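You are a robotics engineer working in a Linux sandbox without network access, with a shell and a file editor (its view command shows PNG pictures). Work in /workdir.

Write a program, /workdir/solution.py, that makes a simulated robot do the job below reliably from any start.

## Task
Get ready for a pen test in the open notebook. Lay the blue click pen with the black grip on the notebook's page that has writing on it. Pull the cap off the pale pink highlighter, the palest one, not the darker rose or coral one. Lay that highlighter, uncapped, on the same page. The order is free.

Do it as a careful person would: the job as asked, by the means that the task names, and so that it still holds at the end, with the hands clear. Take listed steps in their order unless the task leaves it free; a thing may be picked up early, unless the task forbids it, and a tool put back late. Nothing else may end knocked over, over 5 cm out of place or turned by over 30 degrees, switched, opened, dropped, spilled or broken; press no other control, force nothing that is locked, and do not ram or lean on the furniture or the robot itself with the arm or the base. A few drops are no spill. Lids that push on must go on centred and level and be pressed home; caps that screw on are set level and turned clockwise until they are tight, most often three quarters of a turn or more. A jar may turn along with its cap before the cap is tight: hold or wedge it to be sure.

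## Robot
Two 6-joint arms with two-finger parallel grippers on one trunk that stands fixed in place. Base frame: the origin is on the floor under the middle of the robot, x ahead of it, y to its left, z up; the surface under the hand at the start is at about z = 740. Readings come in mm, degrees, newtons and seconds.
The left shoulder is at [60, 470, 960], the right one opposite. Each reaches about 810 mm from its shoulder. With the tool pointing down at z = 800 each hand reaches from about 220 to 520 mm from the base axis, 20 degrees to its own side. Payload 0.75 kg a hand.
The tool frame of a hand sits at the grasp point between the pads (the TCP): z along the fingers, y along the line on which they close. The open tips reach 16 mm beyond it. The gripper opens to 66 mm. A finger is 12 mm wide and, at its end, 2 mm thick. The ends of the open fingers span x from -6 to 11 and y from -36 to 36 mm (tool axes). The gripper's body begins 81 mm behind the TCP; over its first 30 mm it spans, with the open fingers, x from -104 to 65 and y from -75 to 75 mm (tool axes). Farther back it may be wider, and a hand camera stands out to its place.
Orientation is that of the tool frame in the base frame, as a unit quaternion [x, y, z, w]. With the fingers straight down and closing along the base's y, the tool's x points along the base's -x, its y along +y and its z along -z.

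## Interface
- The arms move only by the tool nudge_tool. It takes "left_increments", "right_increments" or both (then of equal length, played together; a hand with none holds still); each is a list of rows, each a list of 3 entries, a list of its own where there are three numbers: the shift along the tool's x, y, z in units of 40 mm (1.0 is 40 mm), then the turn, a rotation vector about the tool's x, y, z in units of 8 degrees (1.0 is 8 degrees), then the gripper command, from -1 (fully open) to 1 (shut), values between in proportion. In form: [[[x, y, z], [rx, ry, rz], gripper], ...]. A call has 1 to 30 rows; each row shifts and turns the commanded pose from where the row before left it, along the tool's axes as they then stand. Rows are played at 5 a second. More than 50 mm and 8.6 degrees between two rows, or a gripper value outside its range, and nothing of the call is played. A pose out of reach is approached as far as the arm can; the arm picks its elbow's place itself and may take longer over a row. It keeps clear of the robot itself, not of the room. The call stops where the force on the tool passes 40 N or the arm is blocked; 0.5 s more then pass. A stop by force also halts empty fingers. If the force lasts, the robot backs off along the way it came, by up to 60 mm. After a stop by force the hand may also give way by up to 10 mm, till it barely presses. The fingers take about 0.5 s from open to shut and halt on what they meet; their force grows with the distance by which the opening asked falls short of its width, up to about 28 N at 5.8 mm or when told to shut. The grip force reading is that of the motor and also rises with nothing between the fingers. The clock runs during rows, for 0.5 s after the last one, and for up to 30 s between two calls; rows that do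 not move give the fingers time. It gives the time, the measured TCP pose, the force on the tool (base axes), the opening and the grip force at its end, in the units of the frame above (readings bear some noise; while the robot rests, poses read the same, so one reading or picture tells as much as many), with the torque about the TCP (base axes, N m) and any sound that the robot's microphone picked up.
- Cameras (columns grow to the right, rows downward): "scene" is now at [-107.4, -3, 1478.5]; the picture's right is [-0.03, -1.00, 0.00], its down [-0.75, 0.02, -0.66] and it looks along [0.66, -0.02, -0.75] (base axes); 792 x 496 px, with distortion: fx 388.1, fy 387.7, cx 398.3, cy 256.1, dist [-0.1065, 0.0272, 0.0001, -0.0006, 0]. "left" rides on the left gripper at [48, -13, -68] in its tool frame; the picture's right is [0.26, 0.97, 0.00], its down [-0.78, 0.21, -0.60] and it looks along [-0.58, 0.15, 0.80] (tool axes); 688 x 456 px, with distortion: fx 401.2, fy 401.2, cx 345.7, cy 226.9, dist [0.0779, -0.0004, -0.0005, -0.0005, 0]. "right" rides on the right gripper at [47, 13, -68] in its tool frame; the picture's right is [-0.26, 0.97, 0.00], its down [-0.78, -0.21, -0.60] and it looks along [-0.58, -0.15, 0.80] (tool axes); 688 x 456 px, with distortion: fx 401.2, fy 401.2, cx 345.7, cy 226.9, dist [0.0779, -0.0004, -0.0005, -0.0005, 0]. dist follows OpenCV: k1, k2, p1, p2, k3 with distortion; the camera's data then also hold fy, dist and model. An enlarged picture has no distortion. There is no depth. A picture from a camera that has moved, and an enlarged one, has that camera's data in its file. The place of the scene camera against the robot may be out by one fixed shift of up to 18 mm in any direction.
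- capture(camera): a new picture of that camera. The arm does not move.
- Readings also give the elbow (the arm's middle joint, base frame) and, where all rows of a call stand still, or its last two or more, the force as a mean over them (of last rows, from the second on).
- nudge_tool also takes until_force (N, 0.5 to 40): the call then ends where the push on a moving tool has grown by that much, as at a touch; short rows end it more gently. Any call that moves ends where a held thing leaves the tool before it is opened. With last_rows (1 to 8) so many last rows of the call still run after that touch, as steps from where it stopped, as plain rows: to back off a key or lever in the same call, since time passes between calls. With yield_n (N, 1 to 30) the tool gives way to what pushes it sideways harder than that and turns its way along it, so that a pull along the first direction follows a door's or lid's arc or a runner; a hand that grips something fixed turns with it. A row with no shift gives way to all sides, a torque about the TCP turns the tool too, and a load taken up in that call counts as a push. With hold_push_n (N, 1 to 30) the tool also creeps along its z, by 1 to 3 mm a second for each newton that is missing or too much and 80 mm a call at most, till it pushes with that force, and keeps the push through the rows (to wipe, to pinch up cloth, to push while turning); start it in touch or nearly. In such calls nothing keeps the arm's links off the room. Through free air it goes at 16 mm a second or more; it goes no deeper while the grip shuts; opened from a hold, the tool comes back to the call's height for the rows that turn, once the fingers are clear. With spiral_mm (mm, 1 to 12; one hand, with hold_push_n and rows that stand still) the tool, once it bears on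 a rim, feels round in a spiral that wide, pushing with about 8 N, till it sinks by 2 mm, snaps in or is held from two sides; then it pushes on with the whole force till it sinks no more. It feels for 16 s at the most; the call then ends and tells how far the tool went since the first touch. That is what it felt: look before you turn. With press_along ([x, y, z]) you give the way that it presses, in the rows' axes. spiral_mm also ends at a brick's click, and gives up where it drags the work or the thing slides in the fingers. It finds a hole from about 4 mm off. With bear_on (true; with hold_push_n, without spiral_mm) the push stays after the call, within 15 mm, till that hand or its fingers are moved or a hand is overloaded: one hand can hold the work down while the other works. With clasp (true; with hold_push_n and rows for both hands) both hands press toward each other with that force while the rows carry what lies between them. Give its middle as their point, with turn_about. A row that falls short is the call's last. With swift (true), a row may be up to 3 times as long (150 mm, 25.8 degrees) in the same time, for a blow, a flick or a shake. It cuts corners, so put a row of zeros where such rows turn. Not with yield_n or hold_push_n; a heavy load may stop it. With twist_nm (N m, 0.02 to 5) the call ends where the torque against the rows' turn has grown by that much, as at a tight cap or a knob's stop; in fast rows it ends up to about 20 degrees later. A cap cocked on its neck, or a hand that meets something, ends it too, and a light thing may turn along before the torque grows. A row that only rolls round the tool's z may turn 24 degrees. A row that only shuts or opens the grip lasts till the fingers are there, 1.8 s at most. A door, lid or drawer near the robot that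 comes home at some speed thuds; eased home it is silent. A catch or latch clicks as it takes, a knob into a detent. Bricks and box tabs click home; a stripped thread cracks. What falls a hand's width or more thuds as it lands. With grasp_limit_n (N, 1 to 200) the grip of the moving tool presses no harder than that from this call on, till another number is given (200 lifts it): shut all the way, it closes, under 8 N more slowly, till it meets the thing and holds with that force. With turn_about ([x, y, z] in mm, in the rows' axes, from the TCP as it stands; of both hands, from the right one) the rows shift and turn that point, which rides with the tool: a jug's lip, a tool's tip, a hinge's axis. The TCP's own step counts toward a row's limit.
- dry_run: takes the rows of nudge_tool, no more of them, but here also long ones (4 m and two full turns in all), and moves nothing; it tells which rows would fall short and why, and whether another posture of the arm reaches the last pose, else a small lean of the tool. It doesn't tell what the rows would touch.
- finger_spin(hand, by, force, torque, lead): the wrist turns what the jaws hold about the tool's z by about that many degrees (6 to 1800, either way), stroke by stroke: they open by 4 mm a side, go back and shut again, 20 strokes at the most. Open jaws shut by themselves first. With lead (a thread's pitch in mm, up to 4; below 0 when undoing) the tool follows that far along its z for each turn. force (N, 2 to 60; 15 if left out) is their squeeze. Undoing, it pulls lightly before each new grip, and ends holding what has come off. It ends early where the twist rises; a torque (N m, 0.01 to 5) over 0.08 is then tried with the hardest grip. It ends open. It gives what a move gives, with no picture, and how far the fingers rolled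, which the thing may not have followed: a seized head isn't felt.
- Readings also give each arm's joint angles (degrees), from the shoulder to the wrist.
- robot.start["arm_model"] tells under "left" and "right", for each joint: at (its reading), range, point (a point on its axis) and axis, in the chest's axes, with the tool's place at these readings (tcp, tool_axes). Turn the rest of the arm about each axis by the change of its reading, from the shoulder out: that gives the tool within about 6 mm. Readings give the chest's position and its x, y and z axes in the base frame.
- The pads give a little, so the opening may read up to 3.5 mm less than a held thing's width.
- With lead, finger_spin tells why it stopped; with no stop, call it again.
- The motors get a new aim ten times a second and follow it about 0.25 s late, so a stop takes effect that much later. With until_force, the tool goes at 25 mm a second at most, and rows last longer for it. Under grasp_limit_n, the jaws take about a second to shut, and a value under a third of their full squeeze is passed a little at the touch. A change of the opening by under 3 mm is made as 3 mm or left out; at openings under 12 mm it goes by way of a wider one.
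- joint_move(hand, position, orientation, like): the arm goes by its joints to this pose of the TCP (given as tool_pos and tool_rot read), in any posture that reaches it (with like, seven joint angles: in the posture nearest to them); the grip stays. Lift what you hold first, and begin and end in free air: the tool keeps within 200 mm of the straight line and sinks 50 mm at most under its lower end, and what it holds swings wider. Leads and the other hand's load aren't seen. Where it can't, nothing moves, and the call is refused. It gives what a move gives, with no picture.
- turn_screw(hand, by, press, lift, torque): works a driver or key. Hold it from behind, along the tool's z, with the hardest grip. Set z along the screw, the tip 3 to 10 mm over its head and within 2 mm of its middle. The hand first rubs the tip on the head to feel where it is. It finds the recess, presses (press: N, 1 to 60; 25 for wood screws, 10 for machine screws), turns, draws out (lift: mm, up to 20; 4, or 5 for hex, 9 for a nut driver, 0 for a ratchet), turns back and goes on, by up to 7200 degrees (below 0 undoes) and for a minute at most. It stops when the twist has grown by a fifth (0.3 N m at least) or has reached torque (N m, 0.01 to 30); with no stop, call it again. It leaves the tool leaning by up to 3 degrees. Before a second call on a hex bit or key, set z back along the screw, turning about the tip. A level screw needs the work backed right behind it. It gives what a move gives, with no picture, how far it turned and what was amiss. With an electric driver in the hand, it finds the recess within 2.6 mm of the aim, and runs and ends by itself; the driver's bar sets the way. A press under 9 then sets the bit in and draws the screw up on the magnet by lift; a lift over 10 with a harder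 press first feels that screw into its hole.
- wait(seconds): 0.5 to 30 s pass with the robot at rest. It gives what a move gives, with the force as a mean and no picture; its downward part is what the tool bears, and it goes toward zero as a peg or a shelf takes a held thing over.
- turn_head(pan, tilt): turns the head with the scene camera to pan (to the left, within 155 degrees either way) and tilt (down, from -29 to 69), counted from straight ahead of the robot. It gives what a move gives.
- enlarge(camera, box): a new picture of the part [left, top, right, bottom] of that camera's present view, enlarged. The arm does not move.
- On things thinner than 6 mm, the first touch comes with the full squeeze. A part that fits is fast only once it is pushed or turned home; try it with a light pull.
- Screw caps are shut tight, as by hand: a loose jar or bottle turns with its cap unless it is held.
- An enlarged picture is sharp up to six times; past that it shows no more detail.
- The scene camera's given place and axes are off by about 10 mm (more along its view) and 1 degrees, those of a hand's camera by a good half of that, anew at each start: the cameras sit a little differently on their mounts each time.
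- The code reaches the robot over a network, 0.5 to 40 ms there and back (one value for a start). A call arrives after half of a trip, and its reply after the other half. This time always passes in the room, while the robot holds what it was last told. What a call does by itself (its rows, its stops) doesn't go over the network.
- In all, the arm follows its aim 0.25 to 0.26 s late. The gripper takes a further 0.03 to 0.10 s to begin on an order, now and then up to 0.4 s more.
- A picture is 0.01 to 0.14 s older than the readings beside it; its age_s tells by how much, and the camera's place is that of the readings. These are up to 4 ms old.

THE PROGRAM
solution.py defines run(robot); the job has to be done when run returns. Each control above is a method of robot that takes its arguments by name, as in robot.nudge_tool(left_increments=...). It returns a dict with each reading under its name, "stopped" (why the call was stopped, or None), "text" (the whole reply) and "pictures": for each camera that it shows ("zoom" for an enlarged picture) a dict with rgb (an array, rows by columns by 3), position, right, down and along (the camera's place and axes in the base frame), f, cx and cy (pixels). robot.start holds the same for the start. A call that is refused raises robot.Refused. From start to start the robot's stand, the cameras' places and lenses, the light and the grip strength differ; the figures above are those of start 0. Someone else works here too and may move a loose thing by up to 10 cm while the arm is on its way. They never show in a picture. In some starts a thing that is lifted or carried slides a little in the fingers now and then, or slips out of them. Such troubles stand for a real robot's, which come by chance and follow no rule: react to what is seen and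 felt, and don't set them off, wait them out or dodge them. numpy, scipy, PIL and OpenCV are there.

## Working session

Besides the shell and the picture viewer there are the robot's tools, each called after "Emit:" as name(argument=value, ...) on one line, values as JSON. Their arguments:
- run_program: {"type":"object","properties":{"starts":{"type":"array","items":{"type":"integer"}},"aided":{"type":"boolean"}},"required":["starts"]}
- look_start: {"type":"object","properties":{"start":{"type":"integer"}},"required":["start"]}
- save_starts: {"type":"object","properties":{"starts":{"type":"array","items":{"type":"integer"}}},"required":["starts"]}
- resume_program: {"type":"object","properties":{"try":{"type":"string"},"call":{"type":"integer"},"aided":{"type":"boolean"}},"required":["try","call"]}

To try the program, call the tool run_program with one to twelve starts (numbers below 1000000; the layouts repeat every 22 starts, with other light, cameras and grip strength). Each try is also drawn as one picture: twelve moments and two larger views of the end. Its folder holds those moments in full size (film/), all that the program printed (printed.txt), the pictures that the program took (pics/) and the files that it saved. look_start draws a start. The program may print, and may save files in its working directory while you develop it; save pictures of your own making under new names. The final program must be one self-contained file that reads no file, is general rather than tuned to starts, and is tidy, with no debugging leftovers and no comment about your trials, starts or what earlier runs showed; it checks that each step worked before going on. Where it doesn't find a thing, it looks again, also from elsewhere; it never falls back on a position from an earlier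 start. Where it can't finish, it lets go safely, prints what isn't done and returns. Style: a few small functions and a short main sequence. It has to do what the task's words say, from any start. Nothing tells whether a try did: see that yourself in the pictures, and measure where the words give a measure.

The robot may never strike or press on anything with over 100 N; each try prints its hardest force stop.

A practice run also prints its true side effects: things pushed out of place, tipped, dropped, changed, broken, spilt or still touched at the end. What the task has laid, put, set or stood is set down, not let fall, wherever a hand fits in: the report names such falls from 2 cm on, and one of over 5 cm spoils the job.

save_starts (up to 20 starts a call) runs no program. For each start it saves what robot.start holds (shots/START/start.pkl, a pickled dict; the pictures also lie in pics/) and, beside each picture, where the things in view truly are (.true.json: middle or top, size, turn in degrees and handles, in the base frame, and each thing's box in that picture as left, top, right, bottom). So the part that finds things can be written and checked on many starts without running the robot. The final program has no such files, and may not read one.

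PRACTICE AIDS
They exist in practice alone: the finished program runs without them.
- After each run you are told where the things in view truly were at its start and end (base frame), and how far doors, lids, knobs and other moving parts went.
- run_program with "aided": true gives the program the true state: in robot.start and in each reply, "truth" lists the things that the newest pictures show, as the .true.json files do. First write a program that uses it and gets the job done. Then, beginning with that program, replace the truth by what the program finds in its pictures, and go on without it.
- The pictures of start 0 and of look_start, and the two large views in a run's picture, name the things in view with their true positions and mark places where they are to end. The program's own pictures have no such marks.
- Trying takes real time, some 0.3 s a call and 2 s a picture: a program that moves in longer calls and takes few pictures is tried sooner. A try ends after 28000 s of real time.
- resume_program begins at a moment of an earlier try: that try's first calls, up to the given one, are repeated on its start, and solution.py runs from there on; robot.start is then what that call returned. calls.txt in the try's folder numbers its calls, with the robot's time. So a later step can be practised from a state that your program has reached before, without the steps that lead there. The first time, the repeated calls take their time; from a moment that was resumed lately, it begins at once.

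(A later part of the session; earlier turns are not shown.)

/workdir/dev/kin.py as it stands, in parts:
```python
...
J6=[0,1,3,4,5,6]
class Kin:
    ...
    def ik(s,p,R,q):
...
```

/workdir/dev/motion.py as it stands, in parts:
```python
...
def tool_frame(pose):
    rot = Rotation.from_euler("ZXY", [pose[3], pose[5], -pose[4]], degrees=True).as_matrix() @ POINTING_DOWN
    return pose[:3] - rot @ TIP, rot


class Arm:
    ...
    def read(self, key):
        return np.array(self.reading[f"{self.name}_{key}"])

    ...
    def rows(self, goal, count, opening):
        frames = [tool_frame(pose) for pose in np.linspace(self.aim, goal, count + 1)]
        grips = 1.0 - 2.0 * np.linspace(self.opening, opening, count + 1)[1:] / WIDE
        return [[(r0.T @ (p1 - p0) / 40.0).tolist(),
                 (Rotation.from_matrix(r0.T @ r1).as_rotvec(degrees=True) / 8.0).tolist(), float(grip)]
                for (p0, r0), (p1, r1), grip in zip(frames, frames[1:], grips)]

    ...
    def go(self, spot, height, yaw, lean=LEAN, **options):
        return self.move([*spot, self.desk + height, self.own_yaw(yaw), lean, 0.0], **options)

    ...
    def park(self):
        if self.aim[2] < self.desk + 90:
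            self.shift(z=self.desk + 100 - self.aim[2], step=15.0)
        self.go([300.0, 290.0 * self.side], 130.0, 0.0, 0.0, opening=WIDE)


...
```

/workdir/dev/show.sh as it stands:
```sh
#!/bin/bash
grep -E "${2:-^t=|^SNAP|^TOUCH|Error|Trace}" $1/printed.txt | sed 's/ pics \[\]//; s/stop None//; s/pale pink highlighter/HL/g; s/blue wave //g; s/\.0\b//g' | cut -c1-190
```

```bash
cd /workdir; for s in 1 17 20; do echo == $s; grep -E 'SNAP (pen0|penshut|cap0|capshut|capdown)|TOUCH|stopped' runs/007_start$s/printed.txt | sed 's/\.0\b//g' | cut -c1-200 | head -9;  grep -B1 -A2 'SNAP capshut' runs/007_start$s/printed.txt | grep -v SNAP| cut -c1-200; done
```

```text
== 1
TOUCH right 740 [766.4 764.1 762.1 759.7 756.9 755.3 752.3 749.6 746.9 745.  744.2 744.1] lag 19.6 [ -7.  -17.5  13.9] [ 0.1 -2.1]
SNAP pen0 [([314, -49, 745], -90, 89), ([358, 50, 745], -90, 90), ([301, 50, 745], -90, 90)] [534, -96, 747]
SNAP penshut [([314, -55, 745], -87, 89), ([358, 50, 745], -90, 90), ([301, 50, 745], -90, 90)] [534, -96, 747]
TOUCH right 757.1179521591774 [785.3 783.1 779.  778.  776.  774.  773.9 770.8 769.5 767.5 765.2 762.7 759.7 757.  756.9 757. ] lag 23.4 [-7.8 -7.3 12.2] [0.2 0.5]
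TOUCH left 740 [793.4 791.2 788.7 786.1 783.3 782.3 780.1 776.5 775.7 772.8 770.6 768.  766.3 763.5 761.  757.7 755.6 752.  748.2 746.4 743.7 741.  739.6 739.6 739.8] lag 47.8 [-8.1 18.8 17.3] [-0.   
SNAP cap0 [([511, -82, 758], -70, 89), ([358, 50, 745], -90, 90), ([301, 50, 745], -90, 90)] [534, -96, 747]
SNAP capshut [([511, -82, 758], -70, 89), ([358, 50, 745], -90, 90), ([301, 50, 745], -90, 90)] [534, -96, 747]
TOUCH left 739.8342849623074 [794.8 792.2 790.2 788.3 785.6 783.3 780.6 778.5 776.3 774.  771.2 769.4 768.  766.2 763.3 759.9 758.  755.6 752.6 749.4 748.2 748.5 748.5] lag 49.6 [-5.9 10.9 15.2] [-1.1
SNAP capdown [([511, -82, 758], -70, 89), ([358, 55, 745], -89, 90), ([301, 54, 745], -89, 90)] [534, -96, 747]
t=70.0 left aim [340.   49.7 741.8   0. ] err [-42.2   4.5  25.8   0.4   0.2   1.6] F [ 0.1 -1.1 -7.9] w 0.0 
t=71.5 left aim [340.   49.7 781.8   0. ] err [-42.6   5.3  21.4   0.2   0.2   2. ] F [  0.2  -1.  -10.2] w 0.0 
t=74.9 left aim [289.   55.  774.8 -90. ] err [-42.4   1.7  31.5   0.1  -0.7   0.1] F [-4.4  4.1 -2.1] w 0.0 
== 17
TOUCH right 740 [756.9 753.8 752.4 750.5 748.9 745.8 744.3 741.7 740.9 740.8 740.7] lag 13.7 [ -7.6 -20.6  16.9] [-0.7 -1.8]
SNAP pen0 [([315, 1, 745], -90, 89), ([357, 100, 745], -90, 90), ([301, 100, 745], -90, 90)] [534, -46, 747]
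SNAP penshut [([315, -5, 745], -91, 89), ([357, 100, 745], -90, 90), ([301, 100, 745], -90, 90)] [534, -46, 747]
TOUCH right 753.7249318880065 [772.4 770.  767.9 765.7 762.2 760.2 759.8 759.3] lag 9.1 [-7.4 -9.6  7.7] [-1.8 -0.5]
TOUCH left 740 [793.  791.1 788.9 786.5 785.5 783.8 781.3 779.  776.6 773.4 771.1 768.7 764.7 761.1 758.1 756.6 753.7 750.9 749.2 747.1 744.5 741.2 740.9 740.7 740.7] lag 48.7 [-9.9 13.7 20.6] [0.1 2.
SNAP cap0 [([510, -36, 758], -74, 89), ([357, 100, 745], -91, 90), ([301, 101, 745], -91, 90)] [534, -44, 747]
SNAP capshut [([510, -36, 758], -74, 89), ([357, 100, 745], -91, 90), ([301, 101, 745], -91, 90)] [534, -44, 747]
TOUCH left 740.7485161319984 [802.  799.  796.1 794.2 792.9 791.2 789.7 787.4 786.3 783.3 780.7 779.  775.8 773.  768.2 766.5 765.1 762.  760.1 758.4 755.5 752.6 748.7 745.8 745.  745.  744.9] lag 55.
SNAP capdown [([510, -36, 758], -74, 89), ([357, 100, 745], -91, 90), ([301, 101, 745], -91, 90)] [534, -44, 747]
t=63.1 left aim [342.5  97.8 742.7   0. ] err [-43.5   3.1  27.9   0.2   0.3   1. ] F [  4.7 -12.5  -8.6] w 0.0 
t=64.4 left aim [342.5  97.8 782.7   0. ] err [-45.4   5.2  24.7  -0.2  -0.1   1.5] F [  0.2  -1.8 -10.9] w 0.0 
t=67.1 left aim [289.   55.  775.7 -90. ] err [-29.6  15.8  29.2  26.3  -1.1   1.5] F [ 3.4 -8.6 -7.9] w 0.0 
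== 20
TOUCH right 740 [755.4 754.1 751.5 749.3 745.2 743.6 740.3 740.2 740.4 740.3] lag 10.8 [ -8.1 -18.8  13.6] [-0.7 -0.9]
SNAP pen0 [([315, 1, 745], -90, 89), ([358, 100, 745], -90, 90), ([301, 100, 745], -90, 90)] [534, -46, 747]
SNAP penshut [([314, 8, 745], -90, 89), ([358, 100, 745], -90, 90), ([301, 100, 745], -90, 90)] [534, -46, 747]
TOUCH right 753.325207108398 [772.4 771.5 770.3 768.4 765.  762.7 759.3 757.4 755.9 754.5 754.4] lag 12.1 [-5.3 -5.1  8.8] [-1.1  0.2]
TOUCH left 740 [792.3 789.7 787.5 786.2 784.2 781.7 779.9 777.8 776.1 773.9 771.7 769.3 766.3 763.1 761.4 758.6 755.4 753.1 748.9 746.5 744.1 740.8 740.3 740.5 740.4] lag 48.4 [-9.1 17.7 21.6] [0.  0.
SNAP cap0 [([512, -21, 758], -72, 89), ([358, 100, 745], -90, 90), ([301, 100, 745], -90, 90)] [534, -46, 747]
SNAP capshut [([512, -21, 758], -72, 89), ([358, 100, 745], -90, 90), ([301, 100, 745], -90, 90)] [534, -46, 747]
TOUCH left 740.425207108398 [802.8 802.3 801.3 799.2 797.4 795.2 792.  790.3 787.6 785.1 781.3 777.1 775.1 772.2 769.3 767.4 764.8 762.3 760.1 757.5 755.1 755.  752.1 749.4 747.4 744.8 743.5 743.5 743
SNAP capdown [([512, -21, 758], -72, 89), ([358, 100, 745], -90, 90), ([301, 100, 745], -90, 90)] [534, -46, 747]
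t=66.6 left aim [344.1  98.5 742.4   0. ] err [-44.8   4.1  27.9   0.1   0.    1.4] F [ 2.2 -3.1 -8.7] w 0.0 
t=68.0 left aim [344.1  98.5 782.4   0. ] err [-45.3   6.2  25.7   0.2  -0.1   1.7] F [ 0.8 -0.2 -9.7] w 0.0 
t=70.7 left aim [289.   55.  775.4 -90. ] err [-30.6  15.4  30.1  26.4  -0.6   1.4] F [  4.4 -11.3  -7.3] w 0.0 
```

```bash
cd /workdir; grep -A5 'SNAP survey1' runs/007_start20/printed.txt | grep -v SNAP | cut -c1-200; grep -A3 'SNAP capshut' runs/007_start0/printed.txt | grep -v SNAP | cut -c1-200
cat dev/motion.py > solution.py; cat >> solution.py <<'E'
np.set_printoptions(precision=1, suppress=True, linewidth=200)
def run(robot):
    L,R=Arm(robot,'left'),Arm(robot,'right')
    L.park(); R.park()
    def dry(a,poses):
        keep=a.aim; rows=[]
        for p,n in poses:
            p=np.array([*p,0.]); rows+=a.rows(p,n,a.opening); a.aim=p
        a.aim=keep
        return robot.dry_run(**{a.name+'_increments':rows})['text']
    for lean in (35,25,0):
        for z in (740,805):
            print(lean,z,dry(L,[((400,100,z,0,lean),4),((140,100,z,0,lean),26)])[:300])
    print('R',dry(R,[((400,-50,740,0,35),4),((140,-50,740,0,35),26)])[:300])
    for x,y in((340,50),(290,50),(340,0),(400,0)):
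        for lean in (35,30):
            print(x,y,lean,dry(L,[((350,100,775,0,lean),6),((x,y,775,-90,lean),18)])[:300])
    L.go([236,100],65,0); print(L.reading['text'][-700:]); print(L.read('joint angles'))
    robot.capture(camera='scene')
    L.park(); L.go([350,100],35,0); L.go([340,55],35,-90); print(L.reading['text'][-700:]); print(L.read('joint angles')); print([k for k in L.reading if not k.startswith(('left_','right_'))])
E
```

```text
t=43.4 left aim [236. 100. 805.   0.] err [ 2.3  1.9  0.9  0.1  0.1 -0.4] F [-0.5 12.8  2.6] w 66.0 
t=44.4 left aim [276. 100. 772.   0.] err [-20.8   1.9  20.7   0.2   0.5   0.2] F [-4.4 12.9  5. ] w 66.0 
t=45.6 left aim [301. 100. 752.   0.] err [-44.9   1.   39.8   0.    0.7   0. ] F [-3.8  9.6  5.2] w 56.9 
t=58.0 left aim [349.   97.4 781.2   0. ] err [  0.7   4.5 -12.5   0.   -0.3   1.6] F [  4.4  -7.7 -11.4] w 10.2 
t=60.3 left aim [339.   55.  774.2 -90. ] err [ 4.4 19.3 -6.6 36.1 -0.3  0.8] F [  4.9 -10.6 -10. ] w 10.2 
t=61.2 left aim [339.   55.  753.2 -90. ] err [ 5.  19.2 14.7 36.  -0.2  0.7] F [-4.3  3.4  3.7] w 10.2 
```

Emit:
run_program(starts=[20])

```text
start 20: the program ran to its end; ended at 14 s after 23 calls; force stops 0; side effects: none; picture: runs/008_start20/film.png
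truly, at the start (base frame, mm): blue wave pen middle [315.0, 1.0, 745.0], turned -90.0 degrees; notebook's left page top [504.0, -50.0, 753.0], turned -81.0 degrees; pale pink highlighter middle [358.0, 100.0, 745.0], turned -90.0 degrees; pale pink highlighter cap middle [301.0, 100.0, 745.0], turned -90.0 degrees; coral felt pen cap middle [495.0, 105.0, 746.0], turned -87.0 degrees; rose highlighter cap middle [491.0, 86.0, 746.0], turned -83.0 degrees; blue wave pen clip middle [359.0, 7.0, 747.0], turned to -0.0 degrees (shut 0.0, open 12.0); blue wave pen button middle [384.0, 0.0, 744.0], slid to -0.0 (shut 0.0, open 5.0); white postcard middle [500.0, 300.0, 740.0], turned -84.0 degrees; raised right page middle [555.0, -177.0, 786.0], its own corners [[443.0, -133.0, 753.0], [464.0, -258.0, 802.0], [666.0, -227.0, 802.0], [648.0, -101.0, 753.0]], 96% lying open; brown gel pen middle [530.0, 63.0, 745.0], turned -81.0 degrees; coral felt pen middle [551.0, 108.0, 745.0], turned -87.0 degrees; rose highlighter middle [547.0, 93.0, 745.0], turned -83.0 degrees; brown gel pen clip middle [566.0, 65.0, 748.0], turned to -0.0 degrees (shut 0.0, open 12.0); blossom notebook middle [534.0, -46.0, 747.0], turned -81.0 degrees; red felt pen cap middle [527.0, -386.0, 861.0], turned 78.0 degrees
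truly, at the end (base frame, mm): blue wave pen middle [315.0, 1.0, 745.0], turned -90.0 degrees; notebook's left page top [504.0, -50.0, 753.0], turned -81.0 degrees; pale pink highlighter middle [358.0, 100.0, 745.0], turned -90.0 degrees; pale pink highlighter cap middle [301.0, 100.0, 745.0], turned -90.0 degrees; blue wave pen clip middle [359.0, 7.0, 747.0], turned to -0.0 degrees (shut 0.0, open 12.0); rose highlighter cap middle [491.0, 86.0, 746.0], turned -83.0 degrees; coral felt pen cap middle [495.0, 105.0, 746.0], turned -87.0 degrees; brown gel pen middle [530.0, 63.0, 745.0], turned -81.0 degrees; rose highlighter middle [547.0, 93.0, 745.0], turned -83.0 degrees; coral felt pen middle [551.0, 108.0, 745.0], turned -87.0 degrees; brown gel pen clip middle [566.0, 65.0, 748.0], turned to -0.0 degrees (shut 0.0, open 12.0); blossom notebook middle [534.0, -46.0, 747.0], turned -81.0 degrees; brown gel pen button middle [599.0, 75.0, 744.0], slid to -0.0 (shut 0.0, open 5.0); blossom pen pouch middle [530.0, -410.0, 800.0]; white postcard middle [500.0, 300.0, 740.0], turned -84.0 degrees; raised right page middle [555.0, -177.0, 786.0], its own corners [[443.0, -133.0, 753.0], [464.0, -258.0, 802.0], [666.0, -227.0, 802.0], [648.0, -101.0, 753.0]], 96% lying open
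truly, parts that move: blue wave pen clip turns from 0 (shut) to 12 (open) degrees: -0 at the start, -0 to -0 on the way, -0 at the end; blue wave pen button slides from 0 (shut) to 5 (open) mm: -0 at the start, -0 to -0 on the way, -0 at the end; brown gel pen clip turns from 0 (shut) to 12 (open) degrees: -0 at the start, -0 to -0 on the way, -0 at the end; clear gel pen button slides from 0 (shut) to 5 (open) mm: -0 at the start, -0 to -0 on the way, -0 at the end; white and orange pen button slides from 0 (shut) to 5 (open) mm: -0 at the start, -0 to -0 on the way, -0 at the end; clear gel pen clip turns from 0 (shut) to 12 (open) degrees: -0 at the start, -0 to -0 on the way, -0 at the end; notebook cover turns from 0 (shut) to 180 (open) degrees: 180 at the start, 180 to 180 on the way, 180 at the end; brown gel pen button slides from 0 (shut) to 5 (open) mm: -0 at the start, -0 to -0 on the way, -0 at the end
y 2.0 mm and 4.0 degrees; another posture of the arm reaches the last pose)
340 50 30 every row is in reach
290 50 35 every row is in reach
290 50 30 every row is in reach
340 0 35 every row is in reach
340 0 30 every row is in reach
400 0 35 every row is in reach
400 0 30 every row is in reach
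t=6.1 left aim [236. 100. 805.   0.] err [ 1.8  5.3  3.8  0.1  0.4 -0.1] F [-1.3 13.4  2.4] w 66.0 
ft_contact_force: [-1.3, 13.4, 2.4]
left_torque: [-0.25, 0.25, -0.12]
left_grip_width: 66.0
left_grip_force: 0.0
left_joint angles: [80.9, 22.7, 0.0, 115.8, -50.5, 47.7, 118.2]
left_elbow: [86.9, 300.9, 1214.1]
right_tool_pos: [306.5, -287.5, 883.5]
right_tool_rot: [-0.002, 1.0, -0.003, -0.006]
right_contact_force: [11.5, 8.5, -2.2]
right_torque: [-0.32, 0.29, 0.03]
right_grip_width: 66.0
right_grip_force: 0.2
right_joint angles: [36.4, 1.3, 0.0, 124.5, 0.2, 55.1, 36.0]
right_elbow: [113.1, -431.0, 1259.1]
left joints allow a turn about the tool's z of: [20.0, -20.0]
chest position: [0.1, 0.1, 959.9]
chest axes: [[1.0, 0.0, 0.0], [0.0, 1.0, 0.0], [0.0, 0.0, 1.0]]
head pan, tilt: [-0.7, 49.3]
[ 80.9  22.7   0.  115.8 -50.5  47.7 118.2]
t=7.2 left aim [236. 100. 840.   0.] err [  1.7   8.3 -11.3   0.1   0.4   1.9] F [  1.6   3.2 -10.6] w 66.0 
t=9.2 left aim [300. 290. 870.   0.] err [-3.2  0.5 -6.1 -0.  -0.6  0.3] F [-1.  -0.6 -9.9] w 66.0 
t=11.5 left aim [350. 100. 775.   0.] err [ 2.6 -0.8  6.   0.1  0.4 -0.3] F [-4.2 12.2  4.7] w 66.0 
t=13.8 left aim [340.  55. 775. -90.] err [ 3.4 19.4 -8.6 36.6 -0.4  0.7] F [  4.8 -10.6  -9.4] w 66.0 
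9, -69.5, 1.5, 70.3]
left_elbow: [173.0, 308.1, 1193.1]
left hand out of reach, approached as far as the arm can: row 9 (row 9: the arm can't take that pose from this posture; short by 3.0 mm and 6.0 degrees)
right_tool_pos: [306.5, -287.5, 883.5]
right_tool_rot: [-0.002, 1.0, -0.003, -0.006]
right_contact_force: [10.9, 9.0, -1.2]
right_torque: [-0.33, 0.32, 0.01]
right_grip_width: 66.0
right_grip_force: 0.1
right_joint angles: [36.4, 1.3, 0.0, 124.5, 0.2, 55.1, 36.0]
right_elbow: [113.1, -431.0, 1259.1]
left joints allow a turn about the tool's z of: [270.0, -170.0]
chest position: [0.1, 0.1, 959.9]
chest axes: [[1.0, 0.0, 0.0], [0.0, 1.0, 0.0], [0.0, 0.0, 1.0]]
head pan, tilt: [-0.7, 49.3]
[ 55.   29.    0.  115.9 -69.5   1.5  70.3]
['stopped', 'text', 'time', 'left hand out of reach, approached as far as the arm can', "left joints allow a turn about the tool's z of", 'chest position', 'chest axes', 'head pan, tilt', 'pictures']
```

```bash
cd /workdir; cut -c1-300 runs/008_start20/printed.txt | head -40; ls; ls dev runs
```

```text
t=1.8 left aim [300. 290. 870.   0.] err [ 0.7 -1.6 -1.5 -0.2 -0.6  0.5] F [11.4 -9.3 -2.4] w 66.0 
t=3.7 right aim [ 300. -290.  870.    0.] err [ 0.1  3.7 -1.8  0.2 -0.8 -0.3] F [11.1 10.  -1.7] w 66.0 
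35 740 left hand would fall short: row 17, 18, 19, 20, 21, 22, 23, 24, 25, 26, 27, 28, 29, 30 (row 17: the arm would meet the robot's body; short by 9.0 mm and 0.0 degrees; no clear posture reaches the last pose from here)
35 805 left hand would fall short: row 25, 26, 27, 28, 29, 30 (row 25: the arm would meet the robot's body; short by 12.0 mm and 0.0 degrees; no clear posture reaches the last pose from here)
25 740 left hand would fall short: row 18, 19, 20, 21, 22, 23, 24, 25, 26, 27, 28, 29, 30 (row 18: the arm would meet the robot's body; short by 10.0 mm and 0.0 degrees; no clear posture reaches the last pose from here)
25 805 left hand would fall short: row 25, 26, 27, 28, 29, 30 (row 25: the arm would meet the robot's body; short by 5.0 mm and 0.0 degrees; no clear posture reaches the last pose from here)
0 740 left hand would fall short: row 22, 23, 24, 25, 26, 27, 28, 29, 30 (row 22: the arm would meet the robot's body; short by 4.0 mm and 0.0 degrees; no clear posture reaches the last pose from here)
0 805 left hand would fall short: row 27, 28, 29, 30 (row 27: the arm would meet the robot's body; short by 11.0 mm and 0.0 degrees; no clear posture reaches the last pose from here)
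R right hand would fall short: row 17, 18, 19, 20, 21, 22, 23, 24, 25, 26, 27, 28, 29, 30 (row 17: the arm would meet the robot's body; short by 9.0 mm and 0.0 degrees; no clear posture reaches the last pose from here)
340 50 35 left hand would fall short: row 18, 19, 20, 21, 22, 23 (row 18: the arm can't take that pose from this posture; short by 2.0 mm and 4.0 degrees; another posture of the arm reaches the last pose)
340 50 30 every row is in reach
290 50 35 every row is in reach
290 50 30 every row is in reach
340 0 35 every row is in reach
340 0 30 every row is in reach
400 0 35 every row is in reach
400 0 30 every row is in reach
t=6.1 left aim [236. 100. 805.   0.] err [ 1.8  5.3  3.8  0.1  0.4 -0.1] F [-1.3 13.4  2.4] w 66.0 
ft_contact_force: [-1.3, 13.4, 2.4]
left_torque: [-0.25, 0.25, -0.12]
left_grip_width: 66.0
left_grip_force: 0.0
left_joint angles: [80.9, 22.7, 0.0, 115.8, -50.5, 47.7, 118.2]
left_elbow: [86.9, 300.9, 1214.1]
right_tool_pos: [306.5, -287.5, 883.5]
right_tool_rot: [-0.002, 1.0, -0.003, -0.006]
right_contact_force: [11.5, 8.5, -2.2]
right_torque: [-0.32, 0.29, 0.03]
right_grip_width: 66.0
right_grip_force: 0.2
right_joint angles: [36.4, 1.3, 0.0, 124.5, 0.2, 55.1, 36.0]
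right_elbow: [113.1, -431.0, 1259.1]
left joints allow a turn about the tool's z of: [20.0, -20.0]
chest position: [0.1, 0.1, 959.9]
chest axes: [[1.0, 0.0, 0.0], [0.0, 1.0, 0.0], [0.0, 0.0, 1.0]]
head pan, tilt: [-0.7, 49.3]
[ 80.9  22.7   0.  115.8 -50.5  47.7 118.2]
t=7.2 left aim [236. 100. 840.   0.] err [  1.7   8.3 -11.3   0.1   0.4   1.9] F [  1.6   3.2 -10.6] w 66.0 
t=9.2 left aim [300. 290. 870.   0.] err [-3.2  0.5 -6.1 -0.  -0.6  0.3] F [-1.  -0.6 -9.9] w 66.0 
t=11.5 left aim [350. 100. 775.   0.] err [ 2.6 -0.8  6.   0.1  0.4 -0.3] F [-4.2 12.2  4.7] w 66.0 
dev
pics
runs
shots
solution.py
start0
summ.py
dev:
aided.py
an1.py
an2.py
an3.py
an4.py
base.py
base2.py
kin.py
mont.py
motion.py
show.sh

runs:
003_start0
004_start0
005_start0
006_start0
007_start0
007_start1
007_start13
007_start17
007_start20
007_start6
008_start20
```

```bash
cd /workdir; cat dev/motion.py; echo ------; cat dev/aided.py; echo -----; cat dev/kin.py
```

```text
import cv2
import numpy as np
from scipy.spatial.transform import Rotation

DESK = 740.0
PAGE_HEIGHT = 13.0
RADIUS = 5.0
TIP = np.array([7.0, 0.0, 16.0])
WIDE, NARROW = 66.0, 30.0
LEAN = 35.0
POINTING_DOWN = np.diag([-1.0, 1.0, -1.0])


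def heading(yaw):
    return np.array([np.cos(np.radians(yaw)), np.sin(np.radians(yaw))])


def wrap(angle):
    return (angle + 180.0) % 360.0 - 180.0


def tool_frame(pose):
    rot = Rotation.from_euler("ZXY", [pose[3], pose[5], -pose[4]], degrees=True).as_matrix() @ POINTING_DOWN
    return pose[:3] - rot @ TIP, rot


class Arm:
    def __init__(self, robot, name):
        self.robot, self.name = robot, name
        self.side = 1 if name == "left" else -1
        self.reading = robot.start
        self.aim = self.pose()
        self.opening = WIDE
        self.desk = DESK
        self.camera_shift = np.zeros(3)

    def read(self, key):
        return np.array(self.reading[f"{self.name}_{key}"])

    def rotation(self):
        return Rotation.from_quat(self.read("tool_rot")).as_matrix()

    def own_yaw(self, yaw):
        return wrap(yaw + 55.0 * self.side) - 55.0 * self.side

    def pose(self):
        rot = self.rotation()
        yaw, roll, lean = Rotation.from_matrix(rot @ POINTING_DOWN).as_euler("ZXY", degrees=True)
        return np.r_[self.read("tool_pos") + rot @ TIP, self.own_yaw(yaw), -lean, roll]

    def rows(self, goal, count, opening):
        frames = [tool_frame(pose) for pose in np.linspace(self.aim, goal, count + 1)]
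        grips = 1.0 - 2.0 * np.linspace(self.opening, opening, count + 1)[1:] / WIDE
        return [[(r0.T @ (p1 - p0) / 40.0).tolist(),
                 (Rotation.from_matrix(r0.T @ r1).as_rotvec(degrees=True) / 8.0).tolist(), float(grip)]
                for (p0, r0), (p1, r1), grip in zip(frames, frames[1:], grips)]

    def note(self, reading, goal, opening):
        self.reading, self.opening = reading, opening
        self.aim = self.pose() if reading["stopped"] else goal
        print(f"t={reading['time']} {self.name} aim {self.aim[:4]} err {(self.pose()-self.aim)} F {self.read('contact_force')} w {self.read('grip_width')} {reading['stopped'] or ''}")

    def move(self, goal, opening=None, step=30.0, count=1):
        goal = np.array(goal, float)
        opening = self.opening if opening is None else opening
        change = goal - self.aim
        count = int(min(30, np.ceil(max(count, np.linalg.norm(change[:3]) / step, np.abs(change[3:]).sum() / 7.0))))
        reading = self.robot.nudge_tool(**{f"{self.name}_increments": self.rows(goal, count, opening)})
        self.note(reading, goal, opening)
        return not reading["stopped"]

    def shift(self, x=0.0, y=0.0, z=0.0, **options):
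        return self.move(self.aim + [x, y, z, 0, 0, 0], **options)

    def go(self, spot, height, yaw, lean=LEAN, **options):
        return self.move([*spot, self.desk + height, self.own_yaw(yaw), lean, 0.0], **options)

    def centre_on(self, spot):
        for _ in range(3):
            miss = spot - self.pose()[:2]
            if np.linalg.norm(miss) < 1.5:
                break
            self.shift(*miss)

    def touch_down(self, spot, level):
        heights = [self.pose()[2]]
        while heights[-1] > level - 15.0 and len(heights) < 40:
            miss = (spot - self.pose()[:2]) * (0.5 if heights[-1] > level + 6.0 else 0.0)
            if not self.shift(*miss, -2.5):
                break
            heights.append(self.pose()[2])
            if len(heights) > 3 and heights[-4] - heights[-1] < 3.0 and heights[-2] - heights[-1] < 0.8 and heights[-1] - self.aim[2] > 8.0:
                break
        print('TOUCH', self.name, level, np.array(heights), 'lag', round(heights[-1] - self.aim[2], 1), self.read('contact_force'), spot - self.pose()[:2])
        self.shift(z=heights[-1] + 2.0 - self.aim[2])
        return heights[-1]

    def park(self):
        if self.aim[2] < self.desk + 90:
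            self.shift(z=self.desk + 100 - self.aim[2], step=15.0)
        self.go([300.0, 290.0 * self.side], 130.0, 0.0, 0.0, opening=WIDE)


def move_both(arms, shifts, count):
    goals = [arm.aim + [*shift, 0, 0, 0] for arm, shift in zip(arms, shifts)]
    reading = arms[0].robot.nudge_tool(**{f"{arm.name}_increments": arm.rows(goal, count, arm.opening)
                                          for arm, goal in zip(arms, goals)})
    for arm, goal in zip(arms, goals):
        arm.note(reading, goal, arm.opening)
    return not reading["stopped"]
------
import pickle
np.set_printoptions(precision=1, suppress=True, linewidth=200)
SH=[]; T={}
def rec(tag,r,arm=None):
    T.update({t['name']:t for t in r.get('truth',[])})
    pic=dict(list(r['pictures'].values())[0]); pic['rgb']=cv2.imencode('.png',pic['rgb'])[1]
    SH.append(dict(tag=tag,pic=pic,truth=dict(T),arm=arm and arm.name,reading=arm and {k:v for k,v in arm.reading.items() if k not in('pictures','truth','arm_model')},desk=arm and arm.desk))
    pickle.dump(SH,open('shots.pkl','wb'))
    print('SNAP',tag,[(T[n]['centre'],T[n]['yaw'],T[n]['tilt']) for n in ('blue wave pen','pale pink highlighter','pale pink highlighter cap') if n in T],T['blossom notebook']['centre'])
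def snap(arm,tag): rec(tag,arm.robot.capture(camera=arm.name),arm)
def project(c,P):
    d=(P-c['position'])@np.array([c['right'],c['down'],c['along']]).T
    x,y=d[...,0]/d[...,2],d[...,1]/d[...,2]
    k1,k2,p1,p2,k3=c.get('dist',np.zeros(5)); r=x*x+y*y; s=1+r*(k1+r*(k2+r*k3))
    return np.stack([c['cx']+c['f']*(x*s+2*p1*x*y+p2*(r+2*x*x)),c['cy']+c.get('fy',c['f'])*(y*s+p1*(r+2*y*y)+2*p2*x*y)],-1)
def zoom(robot,sc,tag,lo,hi):
    uv=project(sc,np.array([[x,y,745.] for x in(lo[0],hi[0]) for y in(lo[1],hi[1])]))
    rec(tag,robot.enlarge(camera='scene',box=[int(v) for v in (*uv.min(0),*uv.max(0))]))
def where(name,off):
    t=T[name]; yaw=t['yaw']+90
    return np.array(t['centre'][:2])+off*heading(yaw),yaw
def grasp(arm,name,off,turn,tag):
    for back,h in((65,65),(25,32)):
        spot,yaw=where(name,off); yaw+=turn
        arm.go(spot-back*heading(yaw),h,yaw,opening=WIDE); snap(arm,f'{tag}{h}')
    spot,yaw=where(name,off); yaw+=turn
    arm.go(spot,12,yaw,opening=NARROW,step=10); arm.centre_on(spot)
    arm.desk=arm.touch_down(spot,arm.desk); snap(arm,tag+'0')
    arm.shift(opening=0,count=4); snap(arm,tag+'shut')
def lay(arm,spot,level,tag,release=True):
    arm.go(spot,level+14,arm.aim[3],step=10); arm.centre_on(spot); snap(arm,tag+'over')
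    arm.touch_down(spot,arm.desk+level)
    if release: arm.shift(opening=NARROW,count=6); snap(arm,tag+'open'); arm.park()
def run(robot):
    L,R=Arm(robot,'left'),Arm(robot,'right'); T.update({t['name']:t for t in robot.start['truth']})
    L.park(); R.park(); snap(L,'cal'); snap(R,'cal')
    r=robot.turn_head(pan=0,tilt=52); print(list(r['pictures']))
    r=robot.capture(camera='scene'); rec('scene',r); sc=r['pictures']['scene']
    S=lambda tag: zoom(robot,sc,tag,(180,-260),(730,260))
    S('survey0')
    c=np.array(T['pale pink highlighter']['centre'][:2]); zoom(robot,sc,'hl',c-90,c+90)
    grasp(R,'blue wave pen',0,0,'pen')
    R.shift(z=55,step=10)
    c=np.array(T['blossom notebook']['centre'][:2]); a=T['blossom notebook']['yaw']+90
    spot=c-18*heading(a)+22*heading(a+90)
    R.go(spot,50,a+8); lay(R,spot,13,'pen'); S('survey1')
    grasp(L,'pale pink highlighter cap',0,0,'cap')
    L.shift(z=40,step=10); spot=np.array([c[0]-245,55]); L.go(spot,35,-90); lay(L,spot,0,'hl',False)
    snap(L,'capdown'); zoom(robot,sc,'work',spot-[90,150],spot+[90,30])
    grasp(R,'pale pink highlighter',42,180,'body')
    move_both([L,R],[(0,0,20),(0,0,20)],3)
    u=heading(R.aim[3]); 
    for i in range(2): move_both([L,R],[(*(u*8),0),(*(-u*27),0)],4)
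    zoom(robot,sc,'pulled',spot-[90,200],spot+[90,30])
    lay(L,L.pose()[:2],0,'cap')
    R.shift(z=30,step=10); R.go(R.aim[:2],45,a+4,LEAN+6)
    spot=c-(12+42)*heading(a)-24*heading(a+90)
    R.go(spot,45,a+4,LEAN+6); lay(R,spot,13,'body'); S('survey2')
    robot.wait(seconds=5); c=np.array(T['pale pink highlighter']['centre'][:2]); zoom(robot,sc,'hl2',c-90,c+90)
-----
import numpy as np
from scipy.spatial.transform import Rotation as Rot
J6=[0,1,3,4,5,6]
class Kin:
    def __init__(s,m,chest=(0,0,960)):
        s.at=np.array(m['at'])[J6]; s.pt=np.array(m['point'])[J6]+chest; ax=np.array(m['axis'])[J6]; s.ax=ax/np.linalg.norm(ax,axis=1)[:,None]
        s.tcp=np.array(m['tcp'])+chest; s.R=Rot.from_matrix(np.array(m['tool_axes']).T).as_matrix(); s.rng=np.array(m['range'])[J6]
    def fk(s,q):
        R=np.eye(3); t=np.zeros(3); A=[];P=[]
        for a,p,d in zip(s.ax,s.pt,np.radians(q-s.at)):
            A.append(R@a); P.append(R@p+t)
            M=Rot.from_rotvec(a*d).as_matrix()
            t=t+R@(p-M@p); R=R@M
        x=R@s.tcp+t; A=np.array(A)
        return x,R@s.R,np.vstack([np.cross(A,x-np.array(P)).T,A.T])
    def ik(s,p,R,q):
        q=np.array(q,float)
        for i in range(30):
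            x,Rc,J=s.fk(q)
            e=np.r_[p-x,Rot.from_matrix(R@Rc.T).as_rotvec()]
            q+=np.clip(np.degrees(np.linalg.solve(J,e)),-10,10)
            if np.abs(e).max()<1e-5: break
        return q
```

```bash
cd /workdir; cat > dev/ik1.py <<'E'
import sys,pickle; sys.path.insert(0,'dev')
import numpy as np
from kin import *; from motion import *
np.set_printoptions(precision=1,suppress=True,linewidth=200)
st=pickle.load(open('shots/20/start.pkl','rb'))
print(st['arm_model']['left']); print(st['arm_model']['right']['range'])
K={h:Kin(st['arm_model'][h]) for h in('left','right')}
def sweep(h,a,b,n=12):
    q=np.array(st[h+'_joint angles'])[J6]
    p0=np.r_[300,290*(1 if h=='left' else -1),870,0,0,0]
    for p in np.linspace(p0,a,20): q=K[h].ik(*tool_frame(p),q)
    for p in np.linspace(a,b,n): q=K[h].ik(*tool_frame(p),q); print(h,p,q)
sweep('left',[236,100,805,0,35,0],[276,100,772,0,35,0],4)
sweep('left',[276,100,772,0,35,0],[301,100,740,0,35,0],4)
E
python3 dev/ik1.py; grep -n "left aim" runs/007_start20/printed.txt | cut -c1-160 | head -12
```

```text
{'at': [42.19, 14.13, 0.0, 82.44, 0.0, 84.29, 42.14], 'range': [[-175.0, 175.0], [-104.0, 70.0], [0.0, 0.0], [2.0, 178.0], [-175.0, 175.0], [-105.0, 126.0], [-175.0, 175.0]], 'point': [[60.0, 470.0, -48.1], [60.0, 470.0, 0.0], [60.0, 470.0, 0.0], [157.0, 382.0, 276.4], [304.3, 248.6, 253.5], [377.9, 181.9, 242.1], [376.7, 182.9, 137.4]], 'axis': [[0.0, 0.0, -1.0], [0.6716, 0.741, 0.0], [0.0, 0.0, 0.0], [0.6716, 0.741, 0.0], [-0.7361, 0.6671, 0.1143], [0.6716, 0.741, 0.0], [0.011, -0.01, 0.9999]], 'slides': [False, False, False, False, False, False, False], 'tcp': [375.8, 183.9, 42.4], 'tool_axes': [[-0.9999, -0.0001, 0.0102], [0.0, 1.0, 0.01], [-0.0102, 0.01, -0.9999]]}
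[[-175.0, 175.0], [-104.0, 70.0], [0.0, 0.0], [2.0, 178.0], [-175.0, 175.0], [-105.0, 126.0], [-175.0, 175.0]]
left [236. 100. 805.   0.  35.   0.] [ 81.1  23.8 114.6 -49.9  47.7 117.7]
left [249.3 100.  794.    0.   35.    0. ] [ 79.1  25.7 114.2 -51.7  45.8 118.1]
left [262.7 100.  783.    0.   35.    0. ] [ 77.1  27.7 113.6 -53.5  44.  118.6]
left [276. 100. 772.   0.  35.   0.] [ 75.2  29.7 112.8 -55.4  42.3 119.1]
left [276. 100. 772.   0.  35.   0.] [ 75.2  29.7 112.8 -55.4  42.3 119.1]
left [284.3 100.  761.3   0.   35.    0. ] [ 74.   31.6 112.2 -57.1  41.  120. ]
left [292.7 100.  750.7   0.   35.    0. ] [ 72.8  33.5 111.5 -58.8  39.8 121. ]
left [301. 100. 740.   0.  35.   0.] [ 71.6  35.5 110.6 -60.5  38.6 122. ]
1:t=1.8 left aim [300. 290. 870.   0.] err [ 1.  -1.8 -1.6 -0.2 -0.6  0.5] F [11.6 -9.4 -2.4] w 66.0 
50:t=43.4 left aim [236. 100. 805.   0.] err [ 2.3  1.9  0.9  0.1  0.1 -0.4] F [-0.5 12.8  2.6] w 66.0 
52:t=44.4 left aim [276. 100. 772.   0.] err [-20.8   1.9  20.7   0.2   0.5   0.2] F [-4.4 12.9  5. ] w 66.0 
54:t=45.6 left aim [301. 100. 752.   0.] err [-44.9   1.   39.8   0.    0.7   0. ] F [-3.8  9.6  5.2] w 56.9 
55:t=46.6 left aim [345.9  99.  752.    0. ] err [-45.9   1.9  40.3   0.2   0.4  -0.1] F [-4.8 12.6  5.2] w 30.0 
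56:t=47.3 left aim [346.4  98.6 749.5   0. ] err [-45.2   1.4  40.2   0.    0.4   0. ] F [-4.9 12.5  6.2] w 30.0 
57:t=48.0 left aim [346.3  98.6 747.    0. ] err [-45.1   1.1  40.5  -0.    0.4  -0.1] F [-4.2  9.3  5.9] w 30.0 
58:t=48.8 left aim [346.2  98.7 744.5   0. ] err [-44.5   0.7  41.7   0.    0.5  -0.3] F [-3.8  6.1  5.6] w 30.0 
59:t=49.5 left aim [345.8  99.  742.    0. ] err [-43.9   0.6  42.2  -0.1   0.5  -0.2] F [-4.   8.1  5.8] w 30.0 
60:t=50.2 left aim [345.4  99.2 739.5   0. ] err [-43.4   0.1  42.2   0.    0.5  -0.3] F [-3.4  7.3  6.2] w 30.0 
61:t=51.0 left aim [344.9  99.5 737.    0. ] err [-42.8  -0.   42.9   0.1   0.5  -0.3] F [-1.8  6.   5.7] w 30.0 
62:t=51.7 left aim [344.3  99.8 734.5   0. ] err [-42.4  -0.4  43.3   0.3   0.5  -0.3] F [-1.6  5.4  5.5] w 30.0 
```

```bash
cd /workdir; sed -n '/^def move_both/,$p' solution.py | tail -n +8; sed -n 48,54p runs/007_start20/printed.txt | cut -c1-200; cat runs/007_start20/calls.txt | sed -n 45,60p | cut -c1-250
```

```text
np.set_printoptions(precision=1, suppress=True, linewidth=200)
def run(robot):
    L,R=Arm(robot,'left'),Arm(robot,'right')
    L.park(); R.park()
    def dry(a,poses):
        keep=a.aim; rows=[]
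        for p,n in poses:
            p=np.array([*p,0.]); rows+=a.rows(p,n,a.opening); a.aim=p
        a.aim=keep
        return robot.dry_run(**{a.name+'_increments':rows})['text']
    for lean in (35,25,0):
        for z in (740,805):
            print(lean,z,dry(L,[((400,100,z,0,lean),4),((140,100,z,0,lean),26)])[:300])
    print('R',dry(R,[((400,-50,740,0,35),4),((140,-50,740,0,35),26)])[:300])
    for x,y in((340,50),(290,50),(340,0),(400,0)):
        for lean in (35,30):
            print(x,y,lean,dry(L,[((350,100,775,0,lean),6),((x,y,775,-90,lean),18)])[:300])
    L.go([236,100],65,0); print(L.reading['text'][-700:]); print(L.read('joint angles'))
    robot.capture(camera='scene')
    L.park(); L.go([350,100],35,0); L.go([340,55],35,-90); print(L.reading['text'][-700:]); print(L.read('joint angles')); print([k for k in L.reading if not k.startswith(('left_','right_'))])
t=41.2 right aim [ 300.  -290.   870.3    0. ] err [ 2.3  3.7 -1.9  0.  -0.1  0. ] F [10.1  9.6 -5.1] w 65.8 
SNAP survey1 [([512.0, -21.0, 758.0], -72.0, 89), ([358.0, 100.0, 745.0], -90.0, 90), ([301.0, 100.0, 745.0], -90.0, 90)] [534.0, -46.0, 747.0]
t=43.4 left aim [236. 100. 805.   0.] err [ 2.3  1.9  0.9  0.1  0.1 -0.4] F [-0.5 12.8  2.6] w 66.0 
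SNAP cap65 [([512.0, -21.0, 758.0], -72.0, 89), ([358.0, 100.0, 745.0], -90.0, 90), ([301.0, 100.0, 745.0], -90.0, 90)] [534.0, -46.0, 747.0]
t=44.4 left aim [276. 100. 772.   0.] err [-20.8   1.9  20.7   0.2   0.5   0.2] F [-4.4 12.9  5. ] w 66.0 
SNAP cap32 [([512.0, -21.0, 758.0], -72.0, 89), ([358.0, 100.0, 745.0], -90.0, 90), ([301.0, 100.0, 745.0], -90.0, 90)] [534.0, -46.0, 747.0]
t=45.6 left aim [301. 100. 752.   0.] err [-44.9   1.   39.8   0.    0.7   0. ] F [-3.8  9.6  5.2] w 56.9 
45 38.3 s nudge_tool
46 41.2 s nudge_tool
47 41.2 s enlarge
48 43.4 s nudge_tool
49 43.4 s capture
50 44.4 s nudge_tool
51 44.4 s capture
52 45.6 s nudge_tool
53 46.6 s nudge_tool
54 47.3 s nudge_tool
55 48.0 s nudge_tool
56 48.8 s nudge_tool
57 49.5 s nudge_tool
58 50.2 s nudge_tool
59 51.0 s nudge_tool
60 51.7 s nudge_tool
```

```bash
cd /workdir; cat > dev/ik2.py <<'E'
import sys,pickle; sys.path.insert(0,'dev')
import numpy as np
from kin import *; from motion import *
np.set_printoptions(precision=0,suppress=True,linewidth=200)
st=pickle.load(open('shots/20/start.pkl','rb'))
K={h:Kin(st['arm_model'][h]) for h in('left','right')}
def radial(h,x,y,z,lean):
    s=np.array([60,470*(1 if h=='left' else -1)]); yaw=np.degrees(np.arctan2(y-s[1],x-s[0]))
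    q=np.array(st[h+'_joint angles'])[J6]
    p0=np.r_[300,290*(1 if h=='left' else -1),870,0,0,0]
    for p in np.linspace(p0,[x,y,z,yaw,0,0],10): q=K[h].ik(*tool_frame(p),q)
    for l in np.linspace(0,lean,8): q=K[h].ik(*tool_frame(np.array([x,y,z,yaw,l,0.])),q)
    return q
for lean in (25,30,35,41):
  print('lean',lean,'j6 at radial yaw / j2 ; cols y=150,100,50,0,-50,-100 (left arm)')
  for x in (290,340,390,440):
    print(x,[ '%3.0f/%2.0f'%tuple(radial('left',x,y,780,lean)[[4,1]]) for y in (150,100,50,0,-50,-100)])
E
python3 dev/ik2.py
```

```text
lean 25 j6 at radial yaw / j2 ; cols y=150,100,50,0,-50,-100 (left arm)
290 ['  8/17', ' 13/22', ' 18/27', ' 23/33', ' 30/40', ' 38/48']
340 [' 12/21', ' 16/25', ' 21/31', ' 27/37', ' 33/44', ' 92/101']
390 [' 15/25', ' 20/30', ' 25/35', ' 31/41', ' 96/105', ' 48/58']
440 [' 20/30', ' 24/34', ' 30/40', ' 98/107', ' 90/99', ' 59/69']
lean 30 j6 at radial yaw / j2 ; cols y=150,100,50,0,-50,-100 (left arm)
290 [' -0/17', '  4/21', '  9/26', ' 15/32', ' 21/38', ' 29/46']
340 ['  3/20', '  8/25', ' 13/30', ' 18/35', ' 25/42', ' 33/50']
390 ['  7/24', ' 11/28', ' 16/33', ' 22/39', ' 93/109', ' 85/101']
440 [' 12/29', ' 16/33', ' 21/38', ' 96/111', ' 88/104', ' 45/62']
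lean 35 j6 at radial yaw / j2 ; cols y=150,100,50,0,-50,-100 (left arm)
290 [' -9/17', ' -4/21', '  1/26', '  7/31', ' 13/37', ' 90/113']
340 [' -5/20', ' -1/24', '  4/29', ' 10/34', ' 16/40', ' 87/110']
390 [' -1/24', '  3/28', '  8/33', ' 14/38', ' 20/44', ' 82/105']
440 ['  3/28', '  7/32', ' 12/37', ' 92/115', ' 85/108', ' 34/58']
lean 41 j6 at radial yaw / j2 ; cols y=150,100,50,0,-50,-100 (left arm)
290 ['-20/18', '-15/22', ' -9/26', ' -4/31', '  2/37', ' 86/118']
340 ['-16/21', '-11/25', ' -6/29', ' -1/34', '  6/39', ' 83/114']
390 ['-12/24', ' -7/28', ' -2/32', '  3/37', '  9/43', ' 78/110']
440 [' -7/28', ' -3/32', '  2/36', ' 87/119', ' 14/48', ' 22/55']
```

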